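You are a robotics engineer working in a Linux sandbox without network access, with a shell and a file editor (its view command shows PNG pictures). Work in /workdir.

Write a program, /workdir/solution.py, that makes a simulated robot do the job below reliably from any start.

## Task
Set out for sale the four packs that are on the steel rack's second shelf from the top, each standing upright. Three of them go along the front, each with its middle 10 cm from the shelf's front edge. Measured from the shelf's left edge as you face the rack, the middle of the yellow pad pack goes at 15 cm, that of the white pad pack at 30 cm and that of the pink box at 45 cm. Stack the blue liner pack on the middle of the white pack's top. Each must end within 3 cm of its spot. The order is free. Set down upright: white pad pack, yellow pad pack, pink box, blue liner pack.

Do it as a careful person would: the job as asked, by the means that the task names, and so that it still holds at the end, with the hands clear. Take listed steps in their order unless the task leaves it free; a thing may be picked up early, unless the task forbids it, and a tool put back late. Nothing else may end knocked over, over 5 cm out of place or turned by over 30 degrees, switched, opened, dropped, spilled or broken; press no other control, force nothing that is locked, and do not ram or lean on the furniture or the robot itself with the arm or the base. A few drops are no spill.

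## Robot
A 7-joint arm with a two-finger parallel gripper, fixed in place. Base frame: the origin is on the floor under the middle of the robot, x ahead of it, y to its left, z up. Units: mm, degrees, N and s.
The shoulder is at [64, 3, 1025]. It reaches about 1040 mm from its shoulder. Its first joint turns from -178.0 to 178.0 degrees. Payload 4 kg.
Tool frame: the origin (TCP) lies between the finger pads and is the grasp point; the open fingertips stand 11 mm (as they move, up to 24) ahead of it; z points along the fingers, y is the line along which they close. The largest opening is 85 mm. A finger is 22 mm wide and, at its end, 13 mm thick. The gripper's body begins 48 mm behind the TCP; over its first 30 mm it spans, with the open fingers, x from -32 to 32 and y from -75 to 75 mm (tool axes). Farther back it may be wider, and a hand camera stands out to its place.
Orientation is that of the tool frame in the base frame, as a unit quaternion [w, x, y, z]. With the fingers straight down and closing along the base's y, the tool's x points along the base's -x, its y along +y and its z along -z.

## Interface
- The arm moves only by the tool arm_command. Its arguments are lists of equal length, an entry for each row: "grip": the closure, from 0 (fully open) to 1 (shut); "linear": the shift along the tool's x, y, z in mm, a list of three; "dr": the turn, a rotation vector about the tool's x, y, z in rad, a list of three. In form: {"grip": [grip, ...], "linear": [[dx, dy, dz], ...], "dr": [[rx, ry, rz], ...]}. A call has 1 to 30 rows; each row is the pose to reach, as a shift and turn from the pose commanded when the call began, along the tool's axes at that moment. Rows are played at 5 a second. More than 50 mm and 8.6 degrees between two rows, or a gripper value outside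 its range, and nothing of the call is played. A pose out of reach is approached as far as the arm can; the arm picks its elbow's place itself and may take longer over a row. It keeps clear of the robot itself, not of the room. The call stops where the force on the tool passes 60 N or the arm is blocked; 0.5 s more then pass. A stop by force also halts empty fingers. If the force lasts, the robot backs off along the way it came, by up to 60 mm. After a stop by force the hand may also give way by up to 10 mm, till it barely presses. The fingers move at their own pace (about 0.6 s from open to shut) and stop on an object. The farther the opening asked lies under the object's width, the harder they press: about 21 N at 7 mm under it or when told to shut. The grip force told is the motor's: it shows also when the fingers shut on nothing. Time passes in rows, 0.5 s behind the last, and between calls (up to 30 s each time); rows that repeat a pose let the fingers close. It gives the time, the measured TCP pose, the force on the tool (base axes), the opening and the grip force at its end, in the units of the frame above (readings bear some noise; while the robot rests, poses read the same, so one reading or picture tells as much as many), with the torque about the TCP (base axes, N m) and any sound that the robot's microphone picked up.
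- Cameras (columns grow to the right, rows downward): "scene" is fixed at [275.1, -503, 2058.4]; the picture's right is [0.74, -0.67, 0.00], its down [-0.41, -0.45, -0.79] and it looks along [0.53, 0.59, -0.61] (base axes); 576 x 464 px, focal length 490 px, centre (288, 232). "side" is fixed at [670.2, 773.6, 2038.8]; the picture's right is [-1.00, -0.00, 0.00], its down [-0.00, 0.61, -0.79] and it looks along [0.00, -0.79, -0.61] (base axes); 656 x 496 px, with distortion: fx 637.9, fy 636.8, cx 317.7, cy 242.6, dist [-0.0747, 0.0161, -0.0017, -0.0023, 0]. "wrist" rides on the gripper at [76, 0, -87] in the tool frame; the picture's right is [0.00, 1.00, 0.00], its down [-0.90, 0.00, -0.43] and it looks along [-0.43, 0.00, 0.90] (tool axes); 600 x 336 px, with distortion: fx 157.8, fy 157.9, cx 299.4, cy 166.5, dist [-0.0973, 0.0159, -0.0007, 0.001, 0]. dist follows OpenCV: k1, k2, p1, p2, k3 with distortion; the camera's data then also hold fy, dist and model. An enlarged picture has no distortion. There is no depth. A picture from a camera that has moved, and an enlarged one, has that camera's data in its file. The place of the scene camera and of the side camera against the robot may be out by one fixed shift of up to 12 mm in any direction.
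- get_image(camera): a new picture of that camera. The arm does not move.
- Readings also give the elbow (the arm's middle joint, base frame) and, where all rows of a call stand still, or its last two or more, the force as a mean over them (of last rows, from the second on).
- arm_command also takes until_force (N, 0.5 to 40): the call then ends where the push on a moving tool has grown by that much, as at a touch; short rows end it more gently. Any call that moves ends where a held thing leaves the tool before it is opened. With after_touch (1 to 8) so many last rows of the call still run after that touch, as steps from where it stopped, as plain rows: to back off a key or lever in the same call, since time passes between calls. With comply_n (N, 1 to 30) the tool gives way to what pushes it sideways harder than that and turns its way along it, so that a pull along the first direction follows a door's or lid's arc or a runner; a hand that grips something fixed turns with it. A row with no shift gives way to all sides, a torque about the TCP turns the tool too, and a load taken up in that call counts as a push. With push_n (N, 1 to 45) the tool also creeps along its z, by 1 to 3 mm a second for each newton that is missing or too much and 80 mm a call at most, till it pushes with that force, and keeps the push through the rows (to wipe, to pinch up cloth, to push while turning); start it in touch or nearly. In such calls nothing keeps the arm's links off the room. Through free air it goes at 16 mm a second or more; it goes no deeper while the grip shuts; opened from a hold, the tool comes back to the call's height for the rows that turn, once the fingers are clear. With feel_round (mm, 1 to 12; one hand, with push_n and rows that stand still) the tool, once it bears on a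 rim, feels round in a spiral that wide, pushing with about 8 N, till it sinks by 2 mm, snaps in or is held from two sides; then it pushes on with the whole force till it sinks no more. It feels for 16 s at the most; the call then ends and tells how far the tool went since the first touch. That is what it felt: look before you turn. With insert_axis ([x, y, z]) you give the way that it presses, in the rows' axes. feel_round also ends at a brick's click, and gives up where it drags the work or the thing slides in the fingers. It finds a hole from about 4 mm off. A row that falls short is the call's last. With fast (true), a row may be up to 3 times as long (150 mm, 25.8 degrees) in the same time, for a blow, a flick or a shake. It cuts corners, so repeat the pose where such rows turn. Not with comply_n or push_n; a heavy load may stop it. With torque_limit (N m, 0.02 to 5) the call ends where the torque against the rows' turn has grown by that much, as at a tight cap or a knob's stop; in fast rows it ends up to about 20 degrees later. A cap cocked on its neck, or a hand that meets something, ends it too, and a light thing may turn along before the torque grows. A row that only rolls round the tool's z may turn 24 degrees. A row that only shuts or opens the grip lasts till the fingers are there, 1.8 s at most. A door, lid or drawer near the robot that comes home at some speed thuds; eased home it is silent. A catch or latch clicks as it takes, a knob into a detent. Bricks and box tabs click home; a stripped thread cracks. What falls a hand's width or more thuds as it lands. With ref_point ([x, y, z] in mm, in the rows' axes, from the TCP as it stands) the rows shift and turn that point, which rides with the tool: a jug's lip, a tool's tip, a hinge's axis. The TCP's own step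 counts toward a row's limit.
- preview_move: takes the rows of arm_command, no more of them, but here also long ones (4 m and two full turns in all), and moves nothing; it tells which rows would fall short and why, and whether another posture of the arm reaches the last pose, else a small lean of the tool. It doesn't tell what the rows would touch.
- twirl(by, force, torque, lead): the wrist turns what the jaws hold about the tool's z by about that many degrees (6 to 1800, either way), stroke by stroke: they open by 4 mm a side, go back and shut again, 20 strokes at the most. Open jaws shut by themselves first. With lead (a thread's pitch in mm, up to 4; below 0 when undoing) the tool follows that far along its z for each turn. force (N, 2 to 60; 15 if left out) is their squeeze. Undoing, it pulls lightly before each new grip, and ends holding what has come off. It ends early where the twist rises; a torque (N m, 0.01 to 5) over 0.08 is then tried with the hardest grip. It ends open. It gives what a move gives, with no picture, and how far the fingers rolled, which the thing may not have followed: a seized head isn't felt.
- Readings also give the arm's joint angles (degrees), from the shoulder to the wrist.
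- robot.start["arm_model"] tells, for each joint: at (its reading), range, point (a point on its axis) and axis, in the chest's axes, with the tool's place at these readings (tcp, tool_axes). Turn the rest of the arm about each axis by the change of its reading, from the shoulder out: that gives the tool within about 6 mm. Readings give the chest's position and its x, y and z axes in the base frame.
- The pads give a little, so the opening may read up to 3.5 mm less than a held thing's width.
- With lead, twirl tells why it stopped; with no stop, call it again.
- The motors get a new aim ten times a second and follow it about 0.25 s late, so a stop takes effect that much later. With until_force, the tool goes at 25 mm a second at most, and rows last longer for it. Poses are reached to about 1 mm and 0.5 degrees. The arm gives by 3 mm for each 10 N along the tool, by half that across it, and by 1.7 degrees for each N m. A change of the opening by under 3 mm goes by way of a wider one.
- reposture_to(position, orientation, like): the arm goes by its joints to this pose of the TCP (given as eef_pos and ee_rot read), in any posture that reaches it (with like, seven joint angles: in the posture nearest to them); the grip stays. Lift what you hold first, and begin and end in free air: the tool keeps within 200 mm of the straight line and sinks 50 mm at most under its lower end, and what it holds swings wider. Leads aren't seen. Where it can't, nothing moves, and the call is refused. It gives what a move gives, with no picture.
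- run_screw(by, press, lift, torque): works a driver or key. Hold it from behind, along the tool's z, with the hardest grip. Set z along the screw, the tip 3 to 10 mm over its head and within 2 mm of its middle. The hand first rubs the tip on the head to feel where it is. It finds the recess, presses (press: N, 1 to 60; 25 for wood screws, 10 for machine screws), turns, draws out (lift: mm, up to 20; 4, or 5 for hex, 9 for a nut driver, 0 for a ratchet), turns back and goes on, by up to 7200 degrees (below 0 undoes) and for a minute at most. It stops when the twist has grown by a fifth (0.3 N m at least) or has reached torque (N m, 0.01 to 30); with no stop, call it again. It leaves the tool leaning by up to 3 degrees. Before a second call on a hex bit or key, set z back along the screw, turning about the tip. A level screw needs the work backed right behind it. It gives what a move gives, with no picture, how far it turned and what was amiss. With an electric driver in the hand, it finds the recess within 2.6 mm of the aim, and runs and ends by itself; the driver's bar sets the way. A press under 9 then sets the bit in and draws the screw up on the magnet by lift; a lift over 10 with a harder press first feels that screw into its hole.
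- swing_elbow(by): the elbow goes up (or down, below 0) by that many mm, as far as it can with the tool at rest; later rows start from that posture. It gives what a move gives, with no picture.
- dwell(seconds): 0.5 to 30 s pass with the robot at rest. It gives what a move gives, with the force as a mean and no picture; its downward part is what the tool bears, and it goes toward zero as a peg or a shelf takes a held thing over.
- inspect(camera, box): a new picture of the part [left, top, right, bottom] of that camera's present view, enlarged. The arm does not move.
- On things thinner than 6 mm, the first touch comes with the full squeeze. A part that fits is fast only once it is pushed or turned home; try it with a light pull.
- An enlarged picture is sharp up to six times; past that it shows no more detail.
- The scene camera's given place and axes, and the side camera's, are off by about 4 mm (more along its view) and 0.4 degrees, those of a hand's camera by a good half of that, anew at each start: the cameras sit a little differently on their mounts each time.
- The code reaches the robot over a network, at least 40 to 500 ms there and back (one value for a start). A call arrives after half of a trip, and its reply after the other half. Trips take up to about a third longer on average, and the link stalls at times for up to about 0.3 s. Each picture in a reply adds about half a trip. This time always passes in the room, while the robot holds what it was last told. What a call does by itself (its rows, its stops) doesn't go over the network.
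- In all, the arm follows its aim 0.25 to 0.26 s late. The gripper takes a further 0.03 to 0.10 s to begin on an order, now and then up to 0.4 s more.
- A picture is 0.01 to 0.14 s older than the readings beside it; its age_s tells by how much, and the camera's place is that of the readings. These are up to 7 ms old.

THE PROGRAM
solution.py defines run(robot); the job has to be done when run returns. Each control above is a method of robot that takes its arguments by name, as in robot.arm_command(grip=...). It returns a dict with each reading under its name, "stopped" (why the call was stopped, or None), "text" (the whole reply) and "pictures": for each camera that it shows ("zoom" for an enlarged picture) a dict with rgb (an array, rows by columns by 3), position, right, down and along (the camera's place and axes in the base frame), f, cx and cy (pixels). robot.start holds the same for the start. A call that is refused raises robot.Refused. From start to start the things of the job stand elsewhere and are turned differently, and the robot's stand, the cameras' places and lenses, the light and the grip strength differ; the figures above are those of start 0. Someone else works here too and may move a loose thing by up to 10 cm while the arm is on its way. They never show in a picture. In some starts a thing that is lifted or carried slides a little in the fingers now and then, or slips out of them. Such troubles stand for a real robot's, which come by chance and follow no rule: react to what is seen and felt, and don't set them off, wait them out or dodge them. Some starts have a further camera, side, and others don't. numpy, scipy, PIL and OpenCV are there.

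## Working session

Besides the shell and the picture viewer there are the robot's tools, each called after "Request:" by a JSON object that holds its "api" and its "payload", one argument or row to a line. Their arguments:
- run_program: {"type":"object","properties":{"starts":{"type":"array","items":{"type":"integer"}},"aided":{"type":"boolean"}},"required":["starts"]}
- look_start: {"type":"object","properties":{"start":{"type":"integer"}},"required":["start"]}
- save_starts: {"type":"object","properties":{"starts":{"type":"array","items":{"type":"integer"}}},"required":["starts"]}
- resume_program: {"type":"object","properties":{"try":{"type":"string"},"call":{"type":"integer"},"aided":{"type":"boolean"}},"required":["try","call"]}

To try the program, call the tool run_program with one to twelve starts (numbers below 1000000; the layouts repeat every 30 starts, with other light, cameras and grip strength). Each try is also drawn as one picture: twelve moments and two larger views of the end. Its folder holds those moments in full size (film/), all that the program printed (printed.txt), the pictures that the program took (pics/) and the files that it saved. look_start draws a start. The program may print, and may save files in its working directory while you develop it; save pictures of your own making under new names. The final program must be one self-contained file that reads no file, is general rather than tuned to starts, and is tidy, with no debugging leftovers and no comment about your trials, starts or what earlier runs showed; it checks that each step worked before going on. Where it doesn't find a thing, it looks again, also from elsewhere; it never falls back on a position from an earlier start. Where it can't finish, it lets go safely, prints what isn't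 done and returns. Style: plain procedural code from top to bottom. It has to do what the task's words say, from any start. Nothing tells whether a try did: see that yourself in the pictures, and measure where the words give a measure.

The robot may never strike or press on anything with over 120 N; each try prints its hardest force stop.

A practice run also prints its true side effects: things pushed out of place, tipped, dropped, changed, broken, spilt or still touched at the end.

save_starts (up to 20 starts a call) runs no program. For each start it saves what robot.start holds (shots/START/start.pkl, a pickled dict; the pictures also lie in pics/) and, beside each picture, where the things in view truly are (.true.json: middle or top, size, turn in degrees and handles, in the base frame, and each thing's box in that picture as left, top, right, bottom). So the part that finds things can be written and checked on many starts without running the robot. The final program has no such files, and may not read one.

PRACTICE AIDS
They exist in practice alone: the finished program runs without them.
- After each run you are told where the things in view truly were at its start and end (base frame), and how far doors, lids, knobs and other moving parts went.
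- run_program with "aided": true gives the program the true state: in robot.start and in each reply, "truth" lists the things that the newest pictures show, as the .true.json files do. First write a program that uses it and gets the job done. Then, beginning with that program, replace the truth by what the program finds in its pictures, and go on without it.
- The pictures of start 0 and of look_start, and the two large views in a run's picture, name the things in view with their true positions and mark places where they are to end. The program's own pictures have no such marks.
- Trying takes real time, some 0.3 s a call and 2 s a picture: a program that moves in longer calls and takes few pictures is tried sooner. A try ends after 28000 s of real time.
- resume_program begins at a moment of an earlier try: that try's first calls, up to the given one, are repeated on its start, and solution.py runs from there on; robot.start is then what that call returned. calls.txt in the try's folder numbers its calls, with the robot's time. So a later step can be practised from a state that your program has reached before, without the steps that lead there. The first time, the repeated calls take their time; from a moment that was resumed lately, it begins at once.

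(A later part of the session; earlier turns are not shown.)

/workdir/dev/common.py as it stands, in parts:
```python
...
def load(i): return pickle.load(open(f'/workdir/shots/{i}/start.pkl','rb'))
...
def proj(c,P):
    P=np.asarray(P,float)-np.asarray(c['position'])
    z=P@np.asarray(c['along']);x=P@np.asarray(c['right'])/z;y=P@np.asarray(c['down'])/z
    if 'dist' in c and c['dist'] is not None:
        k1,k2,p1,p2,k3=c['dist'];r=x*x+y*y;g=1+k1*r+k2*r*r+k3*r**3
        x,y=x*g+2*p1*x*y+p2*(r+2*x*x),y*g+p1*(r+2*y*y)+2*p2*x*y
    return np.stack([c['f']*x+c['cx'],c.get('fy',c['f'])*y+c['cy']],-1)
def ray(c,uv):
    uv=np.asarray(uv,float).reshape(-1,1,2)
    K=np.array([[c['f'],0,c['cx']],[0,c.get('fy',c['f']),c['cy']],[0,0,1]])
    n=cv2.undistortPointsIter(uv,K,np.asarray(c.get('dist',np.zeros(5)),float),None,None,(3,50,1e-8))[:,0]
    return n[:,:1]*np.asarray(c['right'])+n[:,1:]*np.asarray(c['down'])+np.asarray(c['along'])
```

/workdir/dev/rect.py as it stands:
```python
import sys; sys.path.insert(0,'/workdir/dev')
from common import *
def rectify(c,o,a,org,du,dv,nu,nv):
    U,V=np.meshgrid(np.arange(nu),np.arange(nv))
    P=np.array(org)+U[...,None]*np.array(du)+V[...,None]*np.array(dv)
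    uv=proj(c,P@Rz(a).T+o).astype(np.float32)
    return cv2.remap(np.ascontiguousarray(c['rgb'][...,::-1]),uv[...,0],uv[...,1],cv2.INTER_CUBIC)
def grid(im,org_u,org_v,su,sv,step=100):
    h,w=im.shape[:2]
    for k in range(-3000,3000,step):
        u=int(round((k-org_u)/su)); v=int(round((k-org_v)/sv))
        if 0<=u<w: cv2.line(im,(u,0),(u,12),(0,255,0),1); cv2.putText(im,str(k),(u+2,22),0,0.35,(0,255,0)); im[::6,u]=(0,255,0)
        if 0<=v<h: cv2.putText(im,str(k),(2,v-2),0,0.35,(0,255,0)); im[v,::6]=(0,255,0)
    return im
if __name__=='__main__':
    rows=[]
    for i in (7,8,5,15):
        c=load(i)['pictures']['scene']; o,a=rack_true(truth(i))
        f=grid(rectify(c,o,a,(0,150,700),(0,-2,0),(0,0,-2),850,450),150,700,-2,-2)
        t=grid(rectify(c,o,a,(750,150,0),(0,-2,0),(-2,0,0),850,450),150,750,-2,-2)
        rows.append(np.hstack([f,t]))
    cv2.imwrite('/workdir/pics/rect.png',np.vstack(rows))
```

Request:
{"api": "run_program", "payload": {
  "starts": [1],
  "aided": true
}}

```text
start 1: the program ran to its end; ended at 25 s after 21 calls; force stops 0; side effects: none; picture: runs/005_start1/film.png
truly, at the start (base frame, mm): white pad pack middle [749.0, 325.0, 1424.0], turned 0.0 degrees; third shelf's left panel top [858.0, 45.0, 1377.0], turned -90.0 degrees; yellow pad pack middle [690.0, -42.0, 1431.0], turned 0.0 degrees; pink tampon box middle [692.0, -192.0, 1427.0], turned -7.0 degrees; blue liner pack middle [850.0, -112.0, 1418.0], turned -4.0 degrees; upper tea carton flap middle [721.0, -133.0, 929.0], turned to 41.9 degrees (shut 0.0, open 140.0)
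truly, at the end (base frame, mm): white pad pack middle [749.0, 325.0, 1424.0], turned 0.0 degrees; third shelf's left panel top [858.0, 45.0, 1377.0], turned -90.0 degrees; yellow pad pack middle [690.0, -42.0, 1431.0], turned 0.0 degrees; pink tampon box middle [692.0, -192.0, 1427.0], turned -7.0 degrees; blue liner pack middle [850.0, -112.0, 1418.0], turned -4.0 degrees
truly, parts that move: upper tea carton flap turns from 0 (shut) to 140 (open) degrees: 41.9 at the start, 41.9 to 41.9 on the way, 41.9 at the end
go [  0. -35.   0. 100.   0.  90.  90.] -> [  1.3 -34.8   0.1  99.9   0.7  90.1  89. ] 5.1 [ 0.2 -0.3 -0.1] None 2.8
go [  0. -25.   0.  55.   0.  85.   0.] -> [ -0.1 -24.8   0.1  54.8  -0.3  85.2   0.2] 10.3 [ 0.8  0.4 -0. ] None 3.9
lin 5 [  9.  -18.9  -7.1  68.2  17.5  57.9 -15.7] 11.9 [0.3 1.1 0. ] [ 0.2 -0.   0.3] None [] 1.5
1.3897957801818848 ['stopped', 'text', 'taken', 'truth', 'pictures']
1.3775620460510254
lin 4 [10.7 -0.7 10.7 40.3 -0.1 75.2  0. ] 13.7 [-1.4  0.5  0.5] [-0.1 -0.1 -0.2] None [] 1.3
1.035093069076538 ['stopped', 'text', 'taken', 'truth', 'pictures']
0.9403889179229736
lin 9 [ 41.1   9.2 -16.3  43.5  55.4  77.6 -41.9] 16.4 [ 0.3 -2.4 -1.1] [-0.1  0.1 -0.1] None [] 1.8
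1.4364542961120605 ['stopped', 'text', 'taken', 'truth', 'pictures']
0.7118625640869141
lin 13 [-18.   12.2  13.1  28.1 -31.1  74.   18.1] 19.7 [-1.7 -1.   2.9] [ 0. -0.  0.] None [] 2.5
1.048750877380371 ['stopped', 'text', 'taken', 'truth', 'pictures']
0.7667584419250488
lin 5 [ -7.1 -12.6   8.4  86.2 -25.5  34.7  27.2] 21.6 [ 0.3 -0.2 -2.1] [ 0.  -0.2  0. ] None [] 1.2
1.3139894008636475 ['stopped', 'text', 'taken', 'truth', 'pictures']
0.8096940517425537
{'position': array([ 496.1,  -69.8, 1540.6]), 'right': array([-0., -1., -0.]), 'down': array([-0.6,  0. , -0.8]), 'along': array([ 0.8,  0. , -0.6]), 'f': 279.1, 'cx': 299.5, 'cy': 269.7, 'age_s': 0.024, 'rgb': (332, 600, 3)}
1.77 times; it has an f, cx and cy of its own
clock: 21.6
eef_pos: [560.3, -70.2, 1444.9]
ee_rot: [0.0, 0.792, 0.0, 0.61]
contact_force: [-0.2, 0.0, -0.4]
torque: [0.04, -0.01, 0.03]
grip_width: 85.2
grasp_force: 0.1
joint angles: [-7.1, -12.6, 8.4, 86.2, -25.5, 34.7, 27.2]
elbow: [-32.6, 3.9, 1436.0]
joints allow a turn about the tool's z of: [220.0, -210.0]
chest position: [0.0, 0.1, 1024.7]
chest axes: [[1.0, 0.0, 0.0], [0.0, 1.0, 0.0], [0.0, 0.0, 1.0]]
lin 9 [-120.9  -36.6  -98.4   21.4   16.9   88.9  -43. ] 25.1 [ 2.5  0.4 -0.8] [-0.   0.1  0.1] None [] 2.4
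{'position': array([ 525.6,  156.3, 1617.3]), 'right': array([-0.8, -0.6,  0. ]), 'down': array([-0.4,  0.4, -0.8]), 'along': array([ 0.5, -0.6, -0.6]), 'f': 139.5, 'cx': 300.9, 'cy': 163.5, 'age_s': 0.025, 'rgb': (332, 600, 3)}
```

```bash
cd /workdir; ls runs/005_start1/pics; python3 -c "
import pickle,cv2,numpy as np
L=pickle.load(open('runs/005_start1/log.pkl','rb'))
ims=[]
for g in L:
    for k,p in g['pictures'].items():
        print(k,p['rgb'].shape,p['f'],g['text'][:80],g['taken'])
        im=np.zeros((470,600,3),np.uint8); r=p['rgb'][:470,:600,::-1]; im[:r.shape[0],:r.shape[1]]=r; ims.append(im)
a=[i[:340] for i in ims[:10]]
cv2.imwrite('pics/m1.png',np.vstack([np.hstack([a[0],a[2],a[4]]),np.hstack([a[1],a[3],a[5]]),np.hstack([a[6],a[7],a[8]]),np.hstack(ims[10:13])]))
"
```

```text
000_scene.json
000_scene.png
000_wrist.json
000_wrist.png
006_wrist.json
006_wrist.png
007_zoom.json
007_zoom.png
009_wrist.json
009_wrist.png
010_zoom.json
010_zoom.png
013_wrist.json
013_wrist.png
014_zoom.json
014_zoom.png
016_wrist.json
016_wrist.png
017_zoom.json
017_zoom.png
020_wrist.json
020_wrist.png
021_zoom.json
021_zoom.png
023_scene.json
023_scene.png
024_zoom.json
024_zoom.png
025_zoom.json
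025_zoom.png
wrist (336, 600, 3) 157.8 taken Traceback (most recent call last):
  File "<string>", line 7, in <module>
    print(k,p['rgb'].shape,p['f'],g['text'][:80],g['taken'])
                                                 ~^^^^^^^^^
KeyError: 'taken'
```

View /workdir/pics/m1.png

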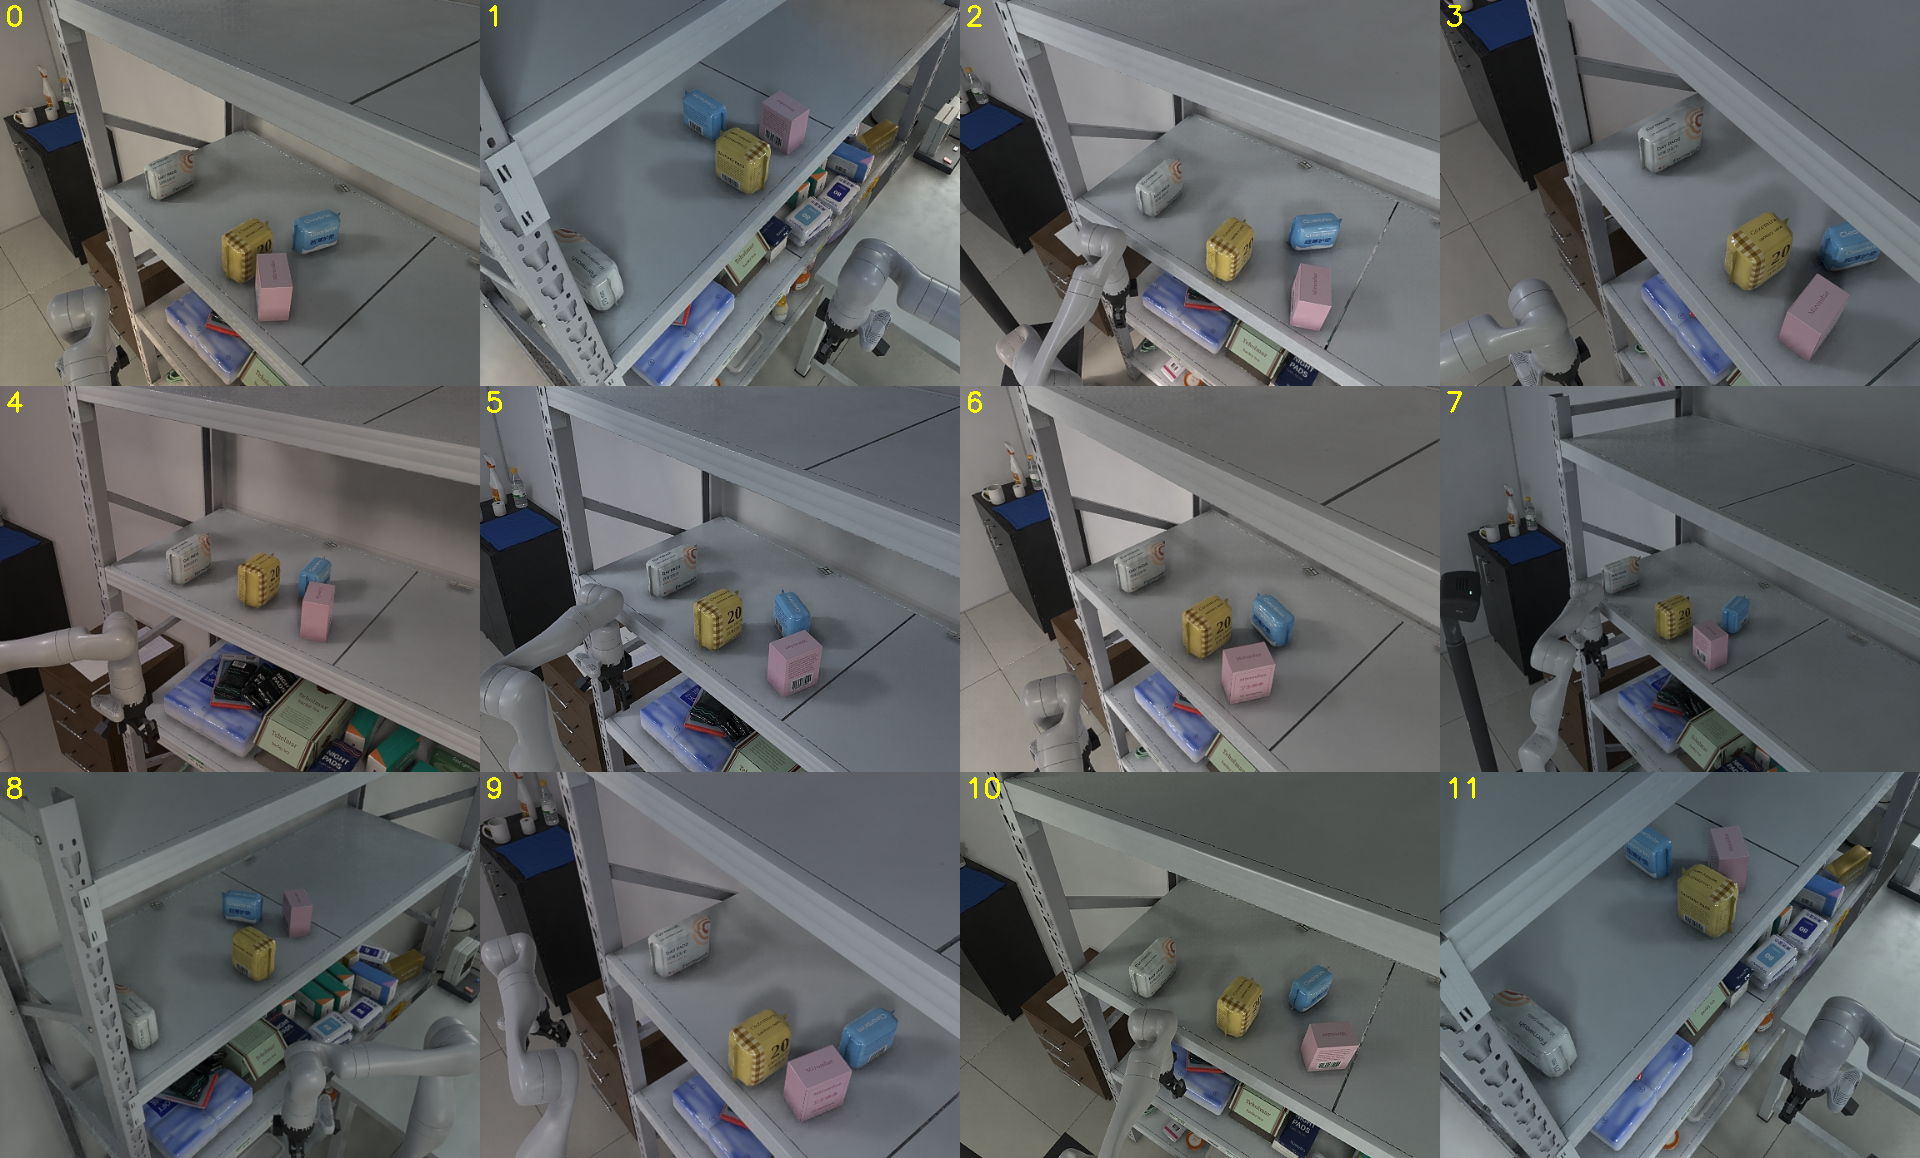

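```bash
cd /workdir; python3 -c "
import pickle,cv2,numpy as np
L=pickle.load(open('runs/005_start1/log.pkl','rb'))
ims=[]
for g in L:
    for k,p in g['pictures'].items():
        im=np.zeros((470,600,3),np.uint8); r=p['rgb'][:470,:600,::-1]; im[:r.shape[0],:r.shape[1]]=r; ims.append(im)
a=[i[:340] for i in ims[:10]]
cv2.imwrite('pics/m3.png',np.vstack([np.hstack([a[0],a[2],a[4]]),np.hstack([a[1],a[3],a[5]]),np.hstack([a[6],a[7],a[8]]),np.hstack(ims[10:13])]))
"
```

```text
(no output)
```

View /workdir/pics/m3.png

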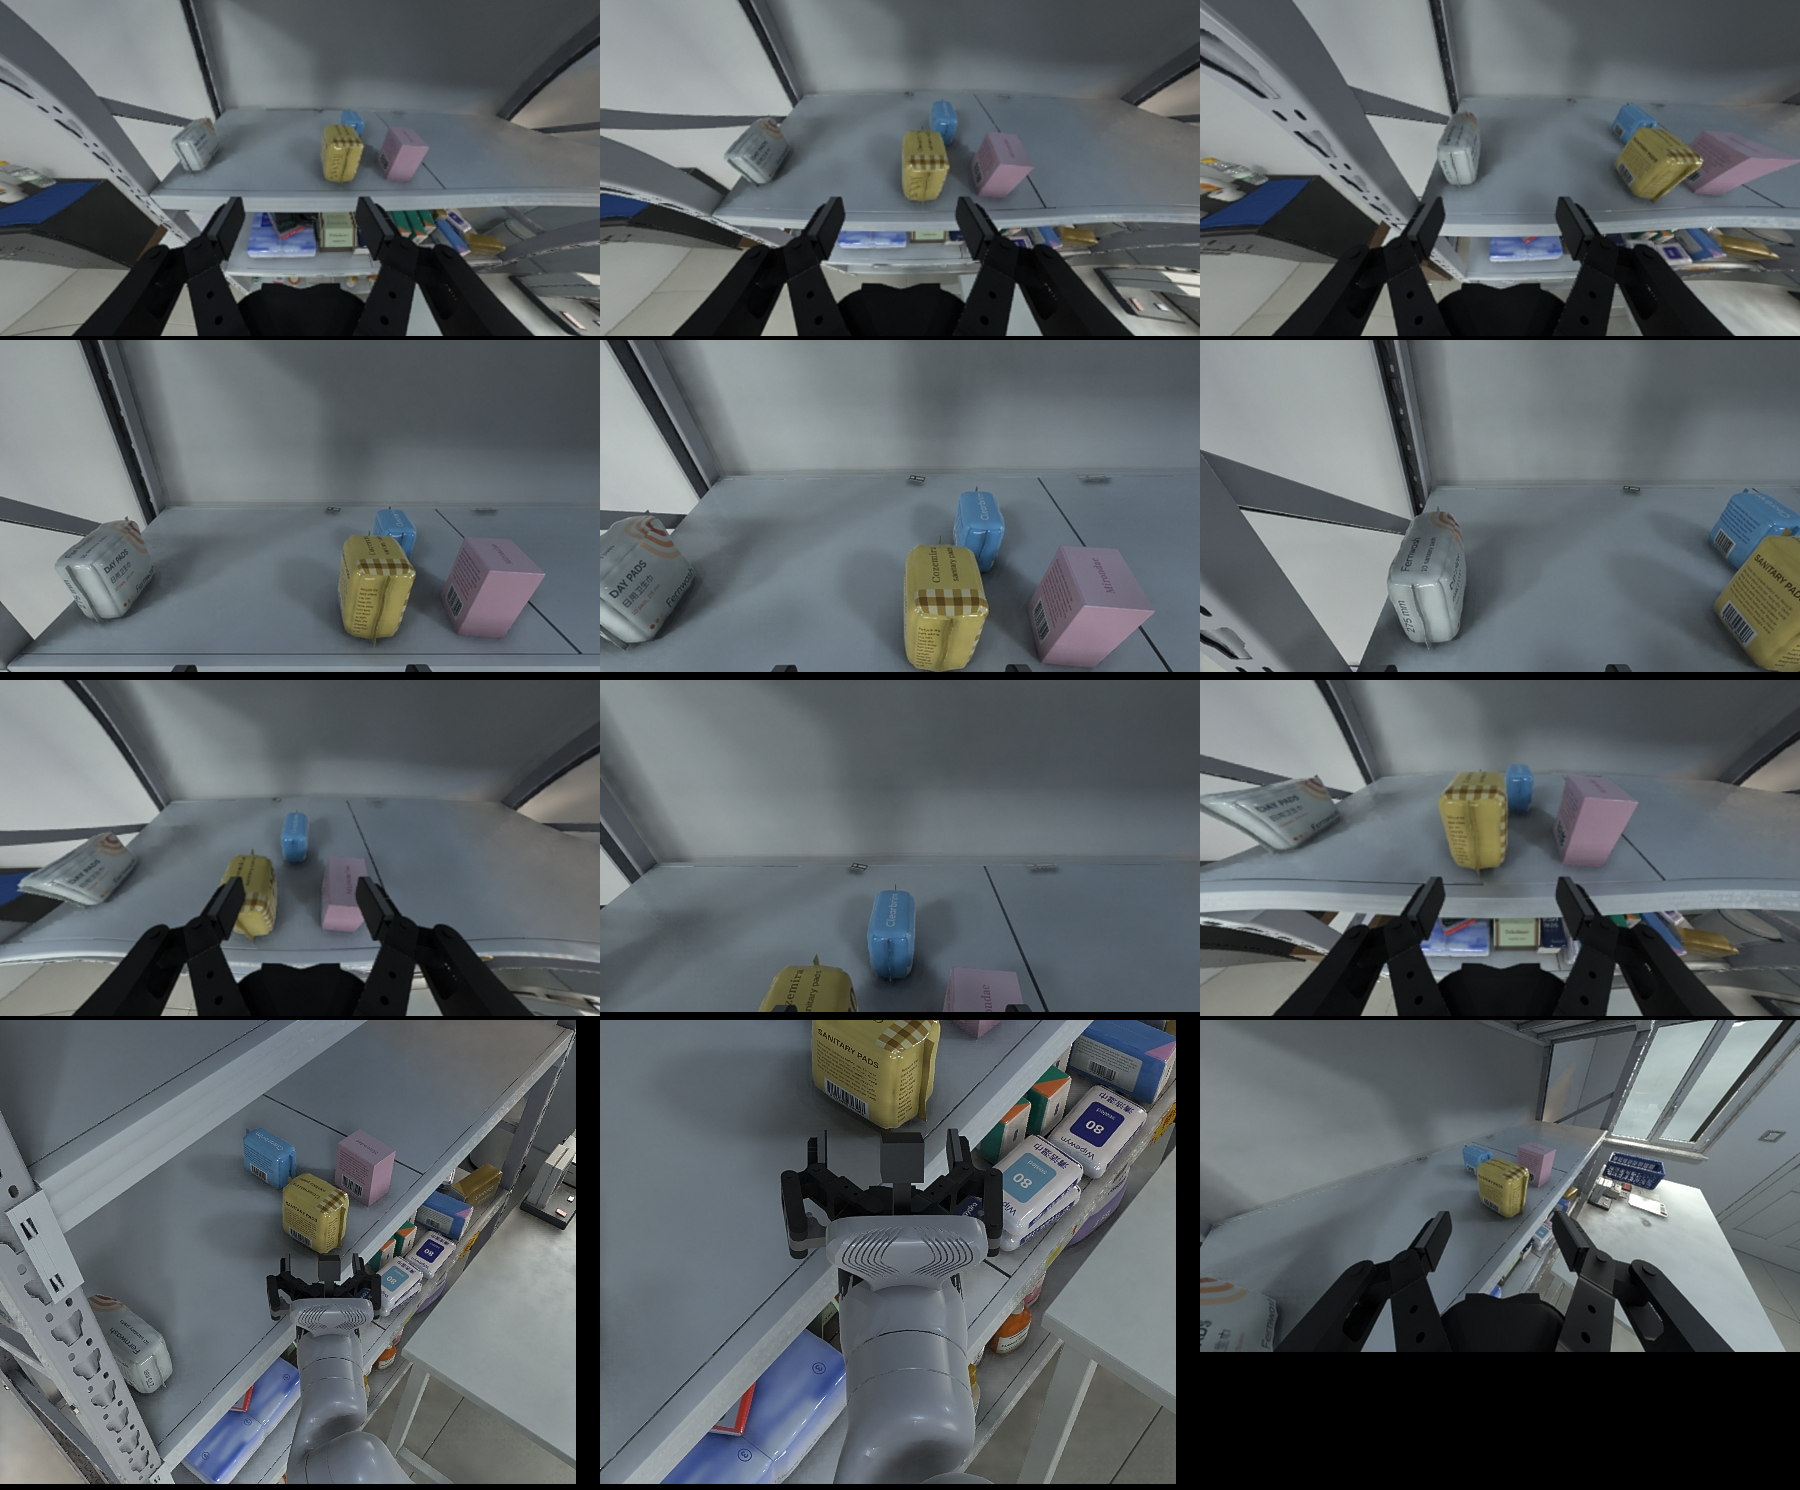

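```bash
cd /workdir; python3 -c "
import sys; sys.path.insert(0,'dev')
from common import *
ims=[]
for i,cam in [(2,'scene'),(7,'scene'),(16,'side'),(7,'side'),(3,'side'),(6,'side'),(0,'wrist'),(2,'wrist'),(18,'wrist')]:
    s=load(i); c=s['pictures'][cam]; im=np.zeros((496,656,3),np.uint8); r=cv2.convertScaleAbs(c['rgb'][:496,:656,::-1],alpha=1.5); im[:r.shape[0],:r.shape[1]]=r
    for k,p in s['pictures'].items():
        if k!=cam:
            u=proj(c,p['position']); cv2.putText(im,'+'+k,(int(np.clip(u[0],-999,999))-5,int(np.clip(u[1],-999,999))+4),0,0.5,(0,255,255))
    cv2.putText(im,f'{i} {cam}',(5,20),0,0.7,(0,255,0),2); ims.append(im)
cv2.imwrite('pics/m4.png',np.vstack([np.hstack(ims[i*3:i*3+3]) for i in range(3)]))
"
```

```text
(no output)
```

View /workdir/pics/m4.png

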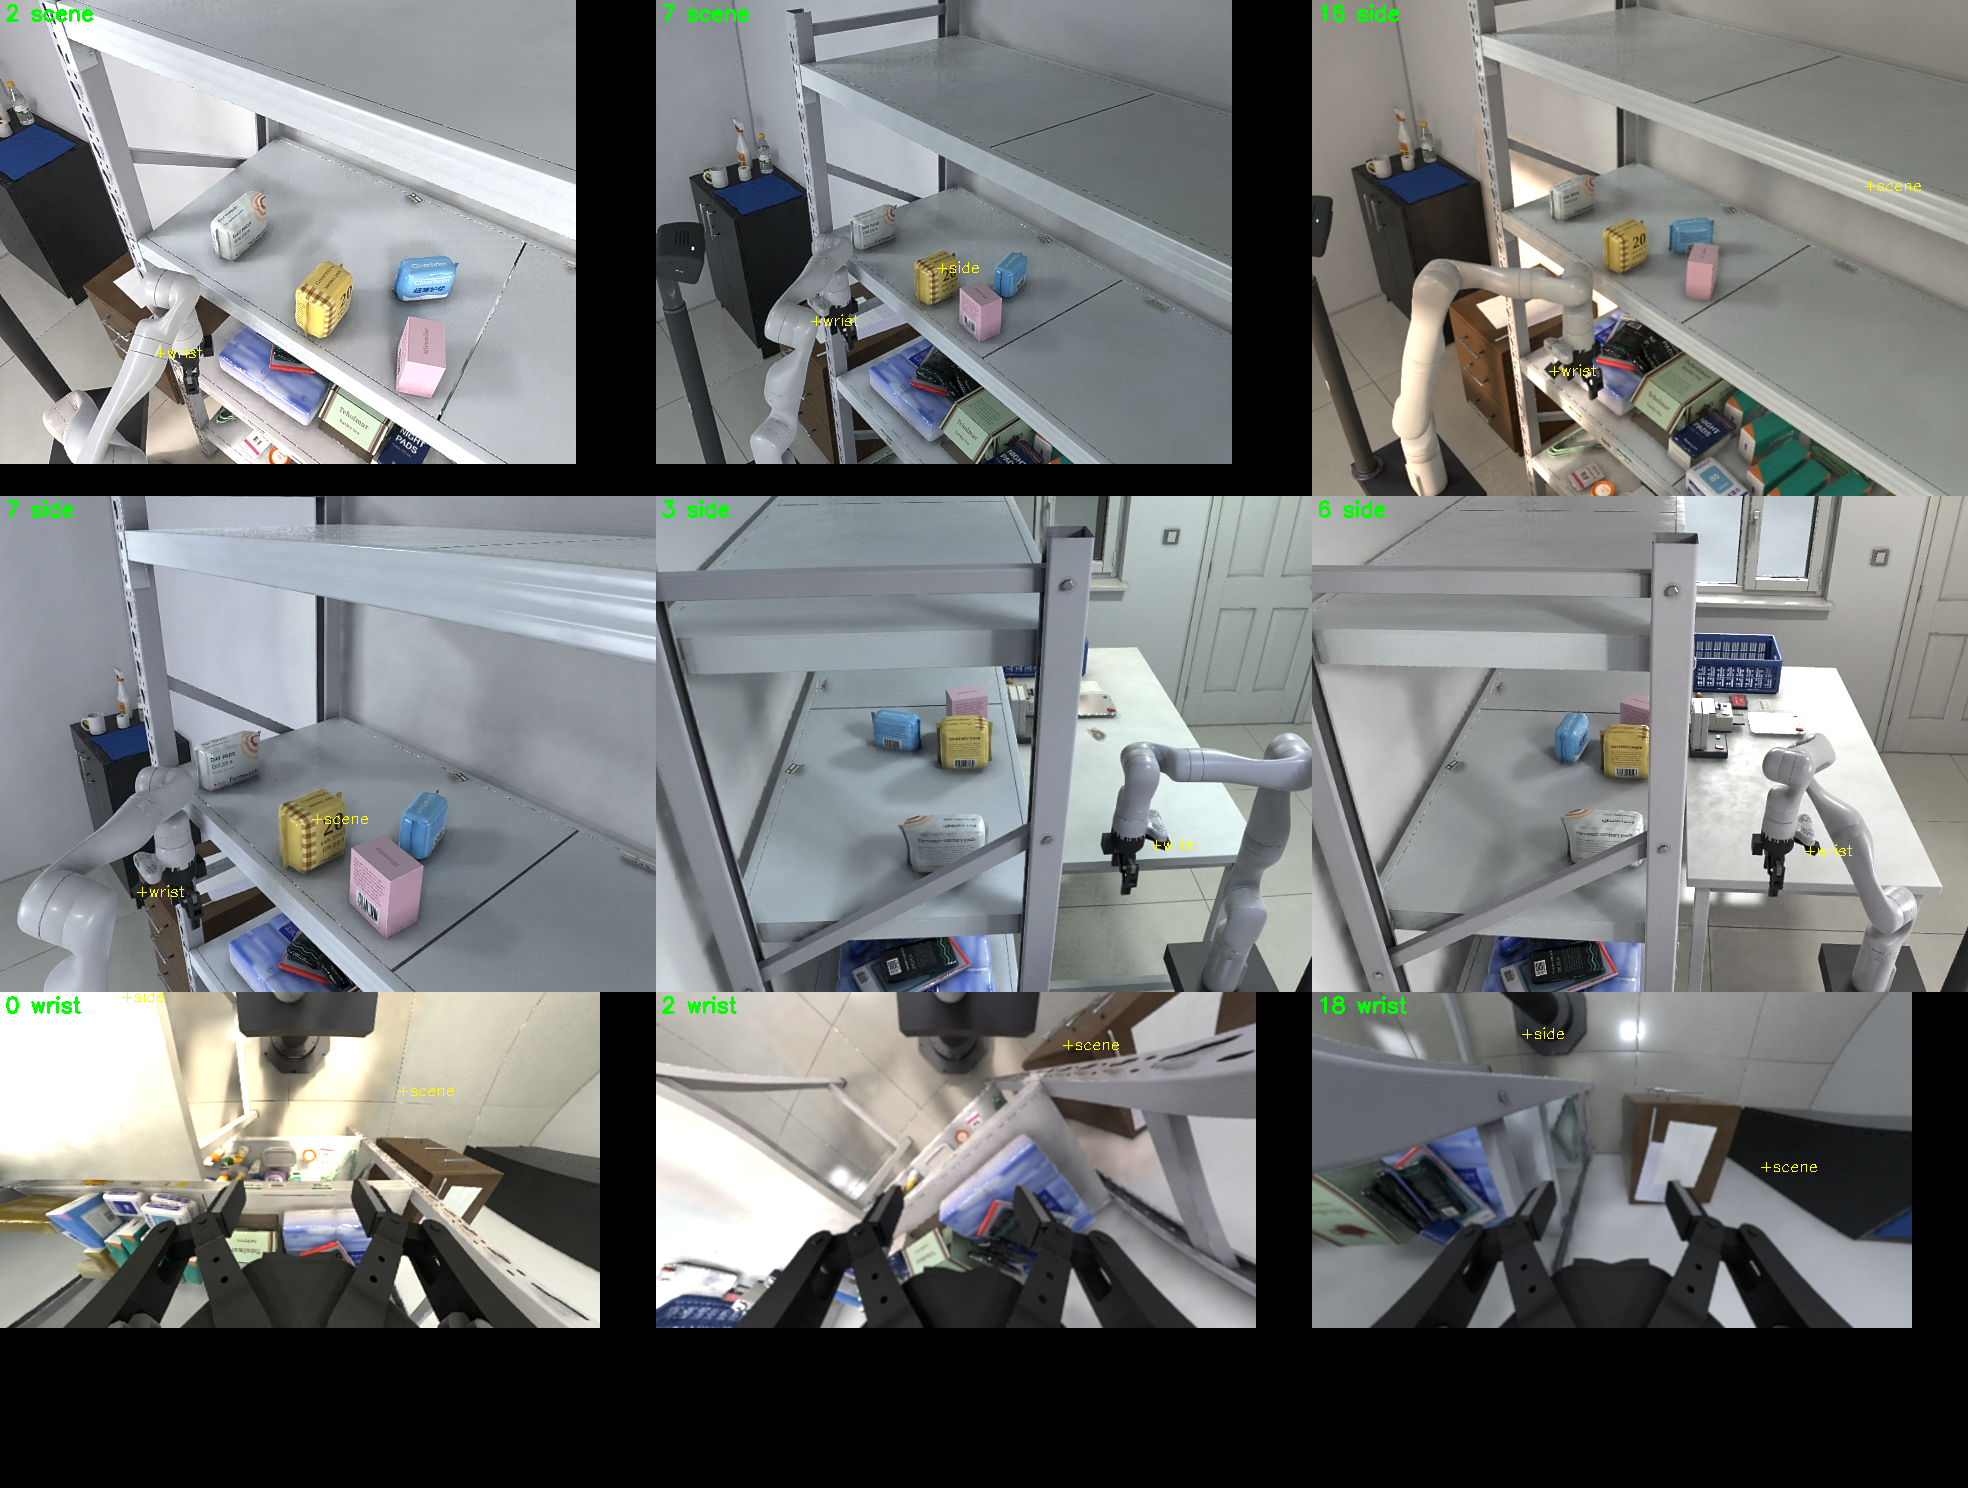

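```bash
cd /workdir; cat > solution.py <<'E'
import sys,pickle,time; sys.path.insert(0,'/workdir/dev')
from common import *
def run(robot):
    s=robot.start; log=[]
    for cam in ('side','scene'):
        if cam not in s['pictures']: continue
        c=s['pictures'][cam]; h,w=c['rgb'].shape[:2]
        u,v=proj(c,np.array(s['eef_pos'])+[0,0,130])
        u=np.clip(u,80,w-80); v=np.clip(v,70,h-70)
        log.append(robot.inspect(camera=cam,box=[int(u-80),int(v-70),int(u+80),int(v+70)]))
    pickle.dump((s,log),open('log.pkl','wb'))
E
python3 -c "
import sys; sys.path.insert(0,'dev')
from common import *
def tri(obs):
    A=np.zeros((3,3));b=np.zeros(3)
    for c,uv in obs:
        d=ray(c,uv)[0]; d/=np.linalg.norm(d); M=np.eye(3)-np.outer(d,d); A+=M; b+=M@c['position']
    return np.linalg.solve(A,b)
c7=load(7)['pictures']['scene']; c16=load(16)['pictures']['side']; c2=load(2)['pictures']['scene']
def line(c,uv):
    d=ray(c,uv)[0]; n=np.array([-d[1],d[0]]); n/=np.linalg.norm(n); return n,n@c['position'][:2]
L=[line(c7,(20,300)),line(c7,(70,440)),line(c16,(52,465)),line(c16,(15,340)),line(c2,(5,320)),line(c2,(60,398))]
p=np.linalg.lstsq(np.array([l[0] for l in L]),np.array([l[1] for l in L]),rcond=None); print(p[:2])
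for c,uv in [(c7,(25,225)),(c7,(25,280)),(c7,(3,250)),(c7,(49,250)),(c16,(52,465)),(c16,(20,220))]:
    d=ray(c,uv)[0]; t=(p[0]-c['position'][:2])@d[:2]/(d[:2]@d[:2]); print(c['position']+t*d)
"
```

```text
(array([-48.61162502, 138.48948751]), array([966.21411071]))
[  -7.85081025  129.27218055 1616.67343663]
[ -34.78808695  135.65898995 1476.91976387]
[ -62.79071668  141.08319957 1566.85846673]
[  27.92469052  118.95790582 1542.57483346]
[-64.28854126 141.12455684 782.75416583]
[  32.57113906  118.82413004 1555.64138565]
```

Request:
{"api": "run_program", "payload": {
  "starts": [6,16],
  "aided": true
}}

```text
start 6: the program ran to its end; ended at 0 s after 2 calls; force stops 0; side effects: none; picture: runs/006_start6/film.png
truly, at the start (base frame, mm): white pad pack middle [733.0, 244.0, 1424.0], turned 0.0 degrees; third shelf's left panel top [858.0, 45.0, 1377.0], turned -90.0 degrees; yellow pad pack middle [708.0, -36.0, 1431.0], turned 0.0 degrees; pink tampon box middle [684.0, -178.0, 1427.0], turned -28.0 degrees; blue liner pack middle [840.0, -109.0, 1418.0], turned -101.0 degrees; upper tea carton flap middle [721.0, -133.0, 929.0], turned to 41.9 degrees (shut 0.0, open 140.0)
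truly, at the end (base frame, mm): white pad pack middle [733.0, 244.0, 1424.0], turned 0.0 degrees; third shelf's left panel top [858.0, 45.0, 1377.0], turned -90.0 degrees; yellow pad pack middle [708.0, -36.0, 1431.0], turned 0.0 degrees; pink tampon box middle [684.0, -178.0, 1427.0], turned -28.0 degrees; blue liner pack middle [840.0, -109.0, 1418.0], turned -101.0 degrees; upper tea carton flap middle [721.0, -133.0, 929.0], turned to 41.9 degrees (shut 0.0, open 140.0)
truly, parts that move: upper tea carton flap turns from 0 (shut) to 140 (open) degrees: 41.9 at the start, 41.9 to 41.9 on the way, 41.9 at the end

start 16: the program ran to its end; ended at 1 s after 2 calls; force stops 0; side effects: none; picture: runs/006_start16/film.png
truly, at the start (base frame, mm): white pad pack middle [658.0, 59.0, 1424.0], turned 0.0 degrees; third shelf's left panel top [758.0, -155.0, 1377.0], turned -90.0 degrees; yellow pad pack middle [585.0, -240.0, 1431.0], turned 0.0 degrees; pink tampon box middle [646.0, -440.0, 1427.0], turned 33.0 degrees; blue liner pack middle [758.0, -301.0, 1418.0], turned 151.0 degrees; upper tea carton flap middle [621.0, -333.0, 929.0], turned to 41.9 degrees (shut 0.0, open 140.0); lower tea carton flap middle [621.0, -333.0, 821.0], turned to 86.0 degrees (shut 0.0, open 86.0); barley tea drink box middle [691.0, -389.0, 882.0], turned -90.0 degrees; navy night pad pack middle [665.0, -477.0, 900.0], turned -92.0 degrees; white cotton pad box middle [665.0, -463.0, 852.0], turned -92.0 degrees; light blue label wet wipe pack middle [574.0, -606.0, 876.0], turned -6.0 degrees; black night pad pack middle [764.0, -162.0, 938.0], turned -81.0 degrees
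truly, at the end (base frame, mm): white pad pack middle [658.0, 59.0, 1424.0], turned 0.0 degrees; third shelf's left panel top [758.0, -155.0, 1377.0], turned -90.0 degrees; yellow pad pack middle [585.0, -240.0, 1431.0], turned 0.0 degrees; pink tampon box middle [646.0, -440.0, 1427.0], turned 33.0 degrees; blue liner pack middle [758.0, -301.0, 1418.0], turned 151.0 degrees; upper tea carton flap middle [621.0, -333.0, 929.0], turned to 41.9 degrees (shut 0.0, open 140.0); lower tea carton flap middle [621.0, -333.0, 821.0], turned to 86.0 degrees (shut 0.0, open 86.0); barley tea drink box middle [691.0, -389.0, 882.0], turned -90.0 degrees; navy night pad pack middle [665.0, -477.0, 900.0], turned -92.0 degrees; white cotton pad box middle [665.0, -463.0, 852.0], turned -92.0 degrees; light blue label wet wipe pack middle [574.0, -606.0, 876.0], turned -6.0 degrees; black night pad pack middle [764.0, -162.0, 938.0], turned -81.0 degrees
truly, parts that move: upper tea carton flap turns from 0 (shut) to 140 (open) degrees: 41.9 at the start, 41.9 to 41.9 on the way, 41.9 at the end; lower tea carton flap turns from 0 (shut) to 86 (open) degrees: 86 at the start, 86 to 86 on the way, 86 at the end
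```

```bash
cd /workdir; python3 -c "
import sys; sys.path.insert(0,'dev')
from common import *
from kin import mat
from rect import rectify,grid
ims=[]
for r,k in (('006_start6',0),('006_start16',1),('006_start16',0)):
    s,L=pickle.load(open(f'runs/{r}/log.pkl','rb')); c=L[k]['pictures']['zoom']
    o=np.array(s['eef_pos'])
    im=grid(rectify(c,o,0,(150,0,400),(-.5,0,0),(0,0,-.5),600,900),150,400,-.5,-.5,50); ims.append(cv2.convertScaleAbs(im,alpha=1.4))
cv2.imwrite('pics/m5.png',np.hstack(ims))
"
```

```text
(no output)
```

View /workdir/pics/m5.png

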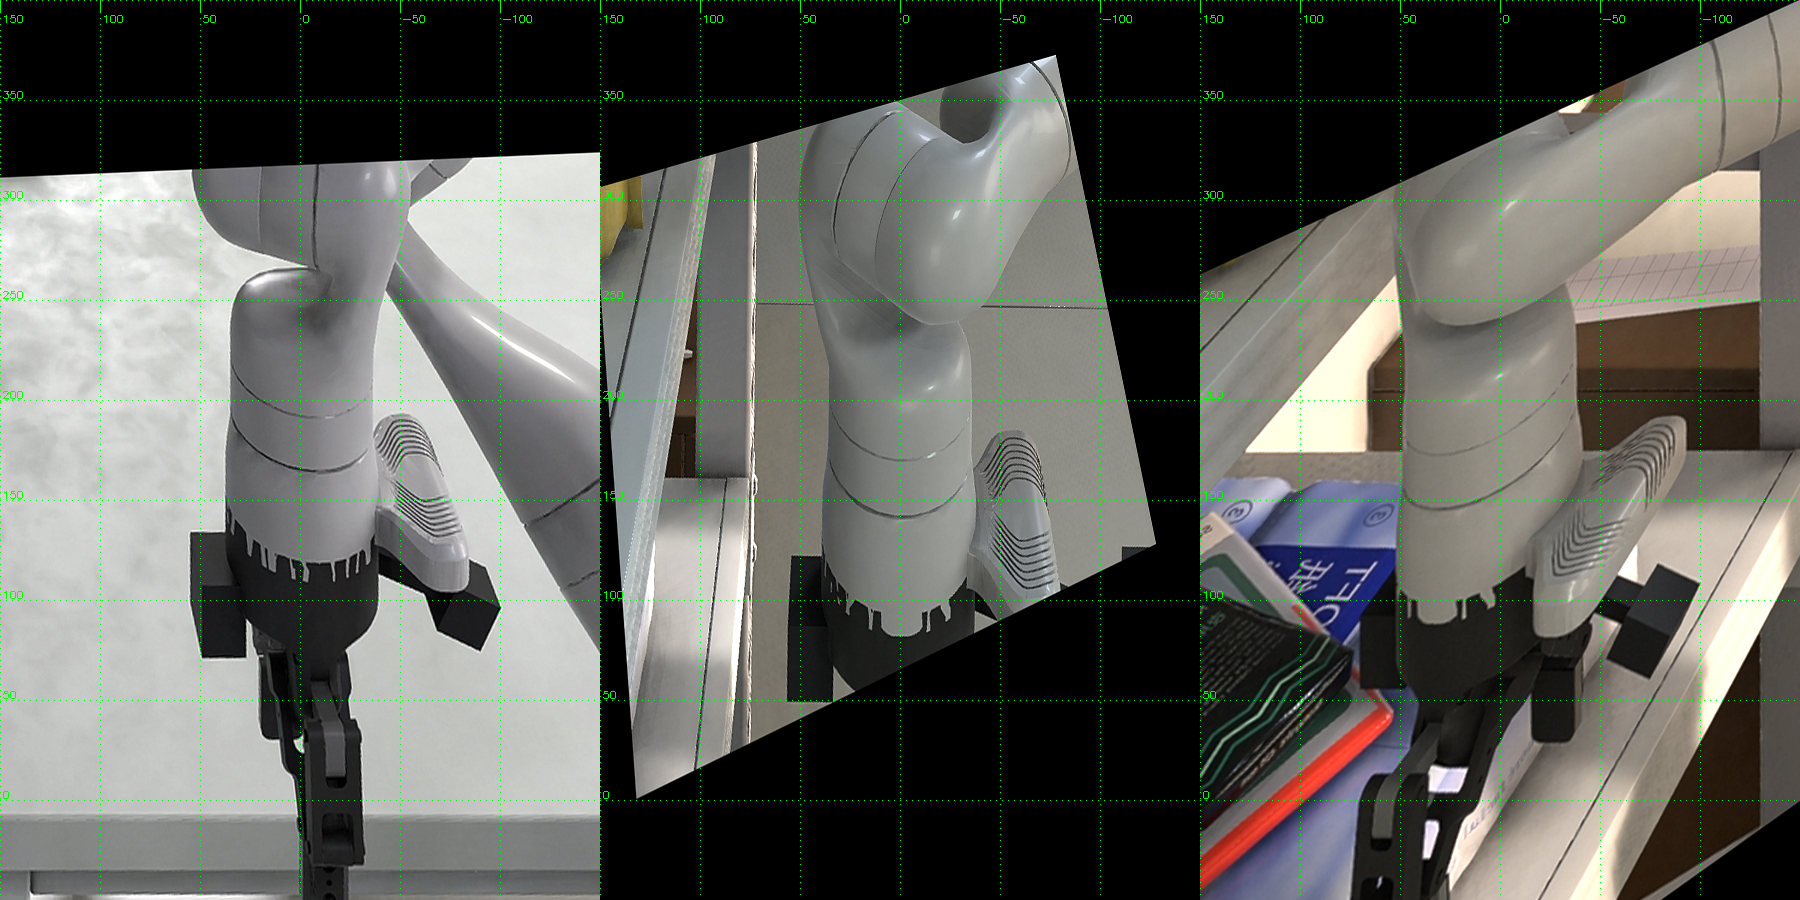

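```bash
cd /workdir; python3 -c "
import sys; sys.path.insert(0,'dev')
from common import *
ims=[]
P=np.array([[-55,140,z] for z in range(750,1650,50)],float)
for i in range(20):
    s=load(i)
    for cam in ('scene','side'):
        if cam not in s['pictures']: continue
        c=s['pictures'][cam]; uv=proj(c,P); h,w=c['rgb'].shape[:2]
        ok=(uv[:,0]>-10)&(uv[:,0]<w+10)&(uv[:,1]>0)&(uv[:,1]<h)&((P-c['position'])@c['along']>0)
        if ok.sum()<2: continue
        im=np.zeros((496,656,3),np.uint8); r=cv2.convertScaleAbs(c['rgb'][:496,:656,::-1],alpha=1.8); im[:r.shape[0],:r.shape[1]]=r
        for u in uv[ok]: cv2.circle(im,tuple(map(int,u)),2,(0,255,255),-1)
        cv2.putText(im,f'{i} {cam} {c[\"position\"].round()}',(5,20),0,0.7,(0,255,0),2); ims.append(im)
print(len(ims))
while len(ims)%3: ims.append(ims[0]*0)
cv2.imwrite('pics/m4.png',np.vstack([np.hstack(ims[i*3:i*3+3]) for i in range(min(3,len(ims)//3))]))
"
```

```text
8
```

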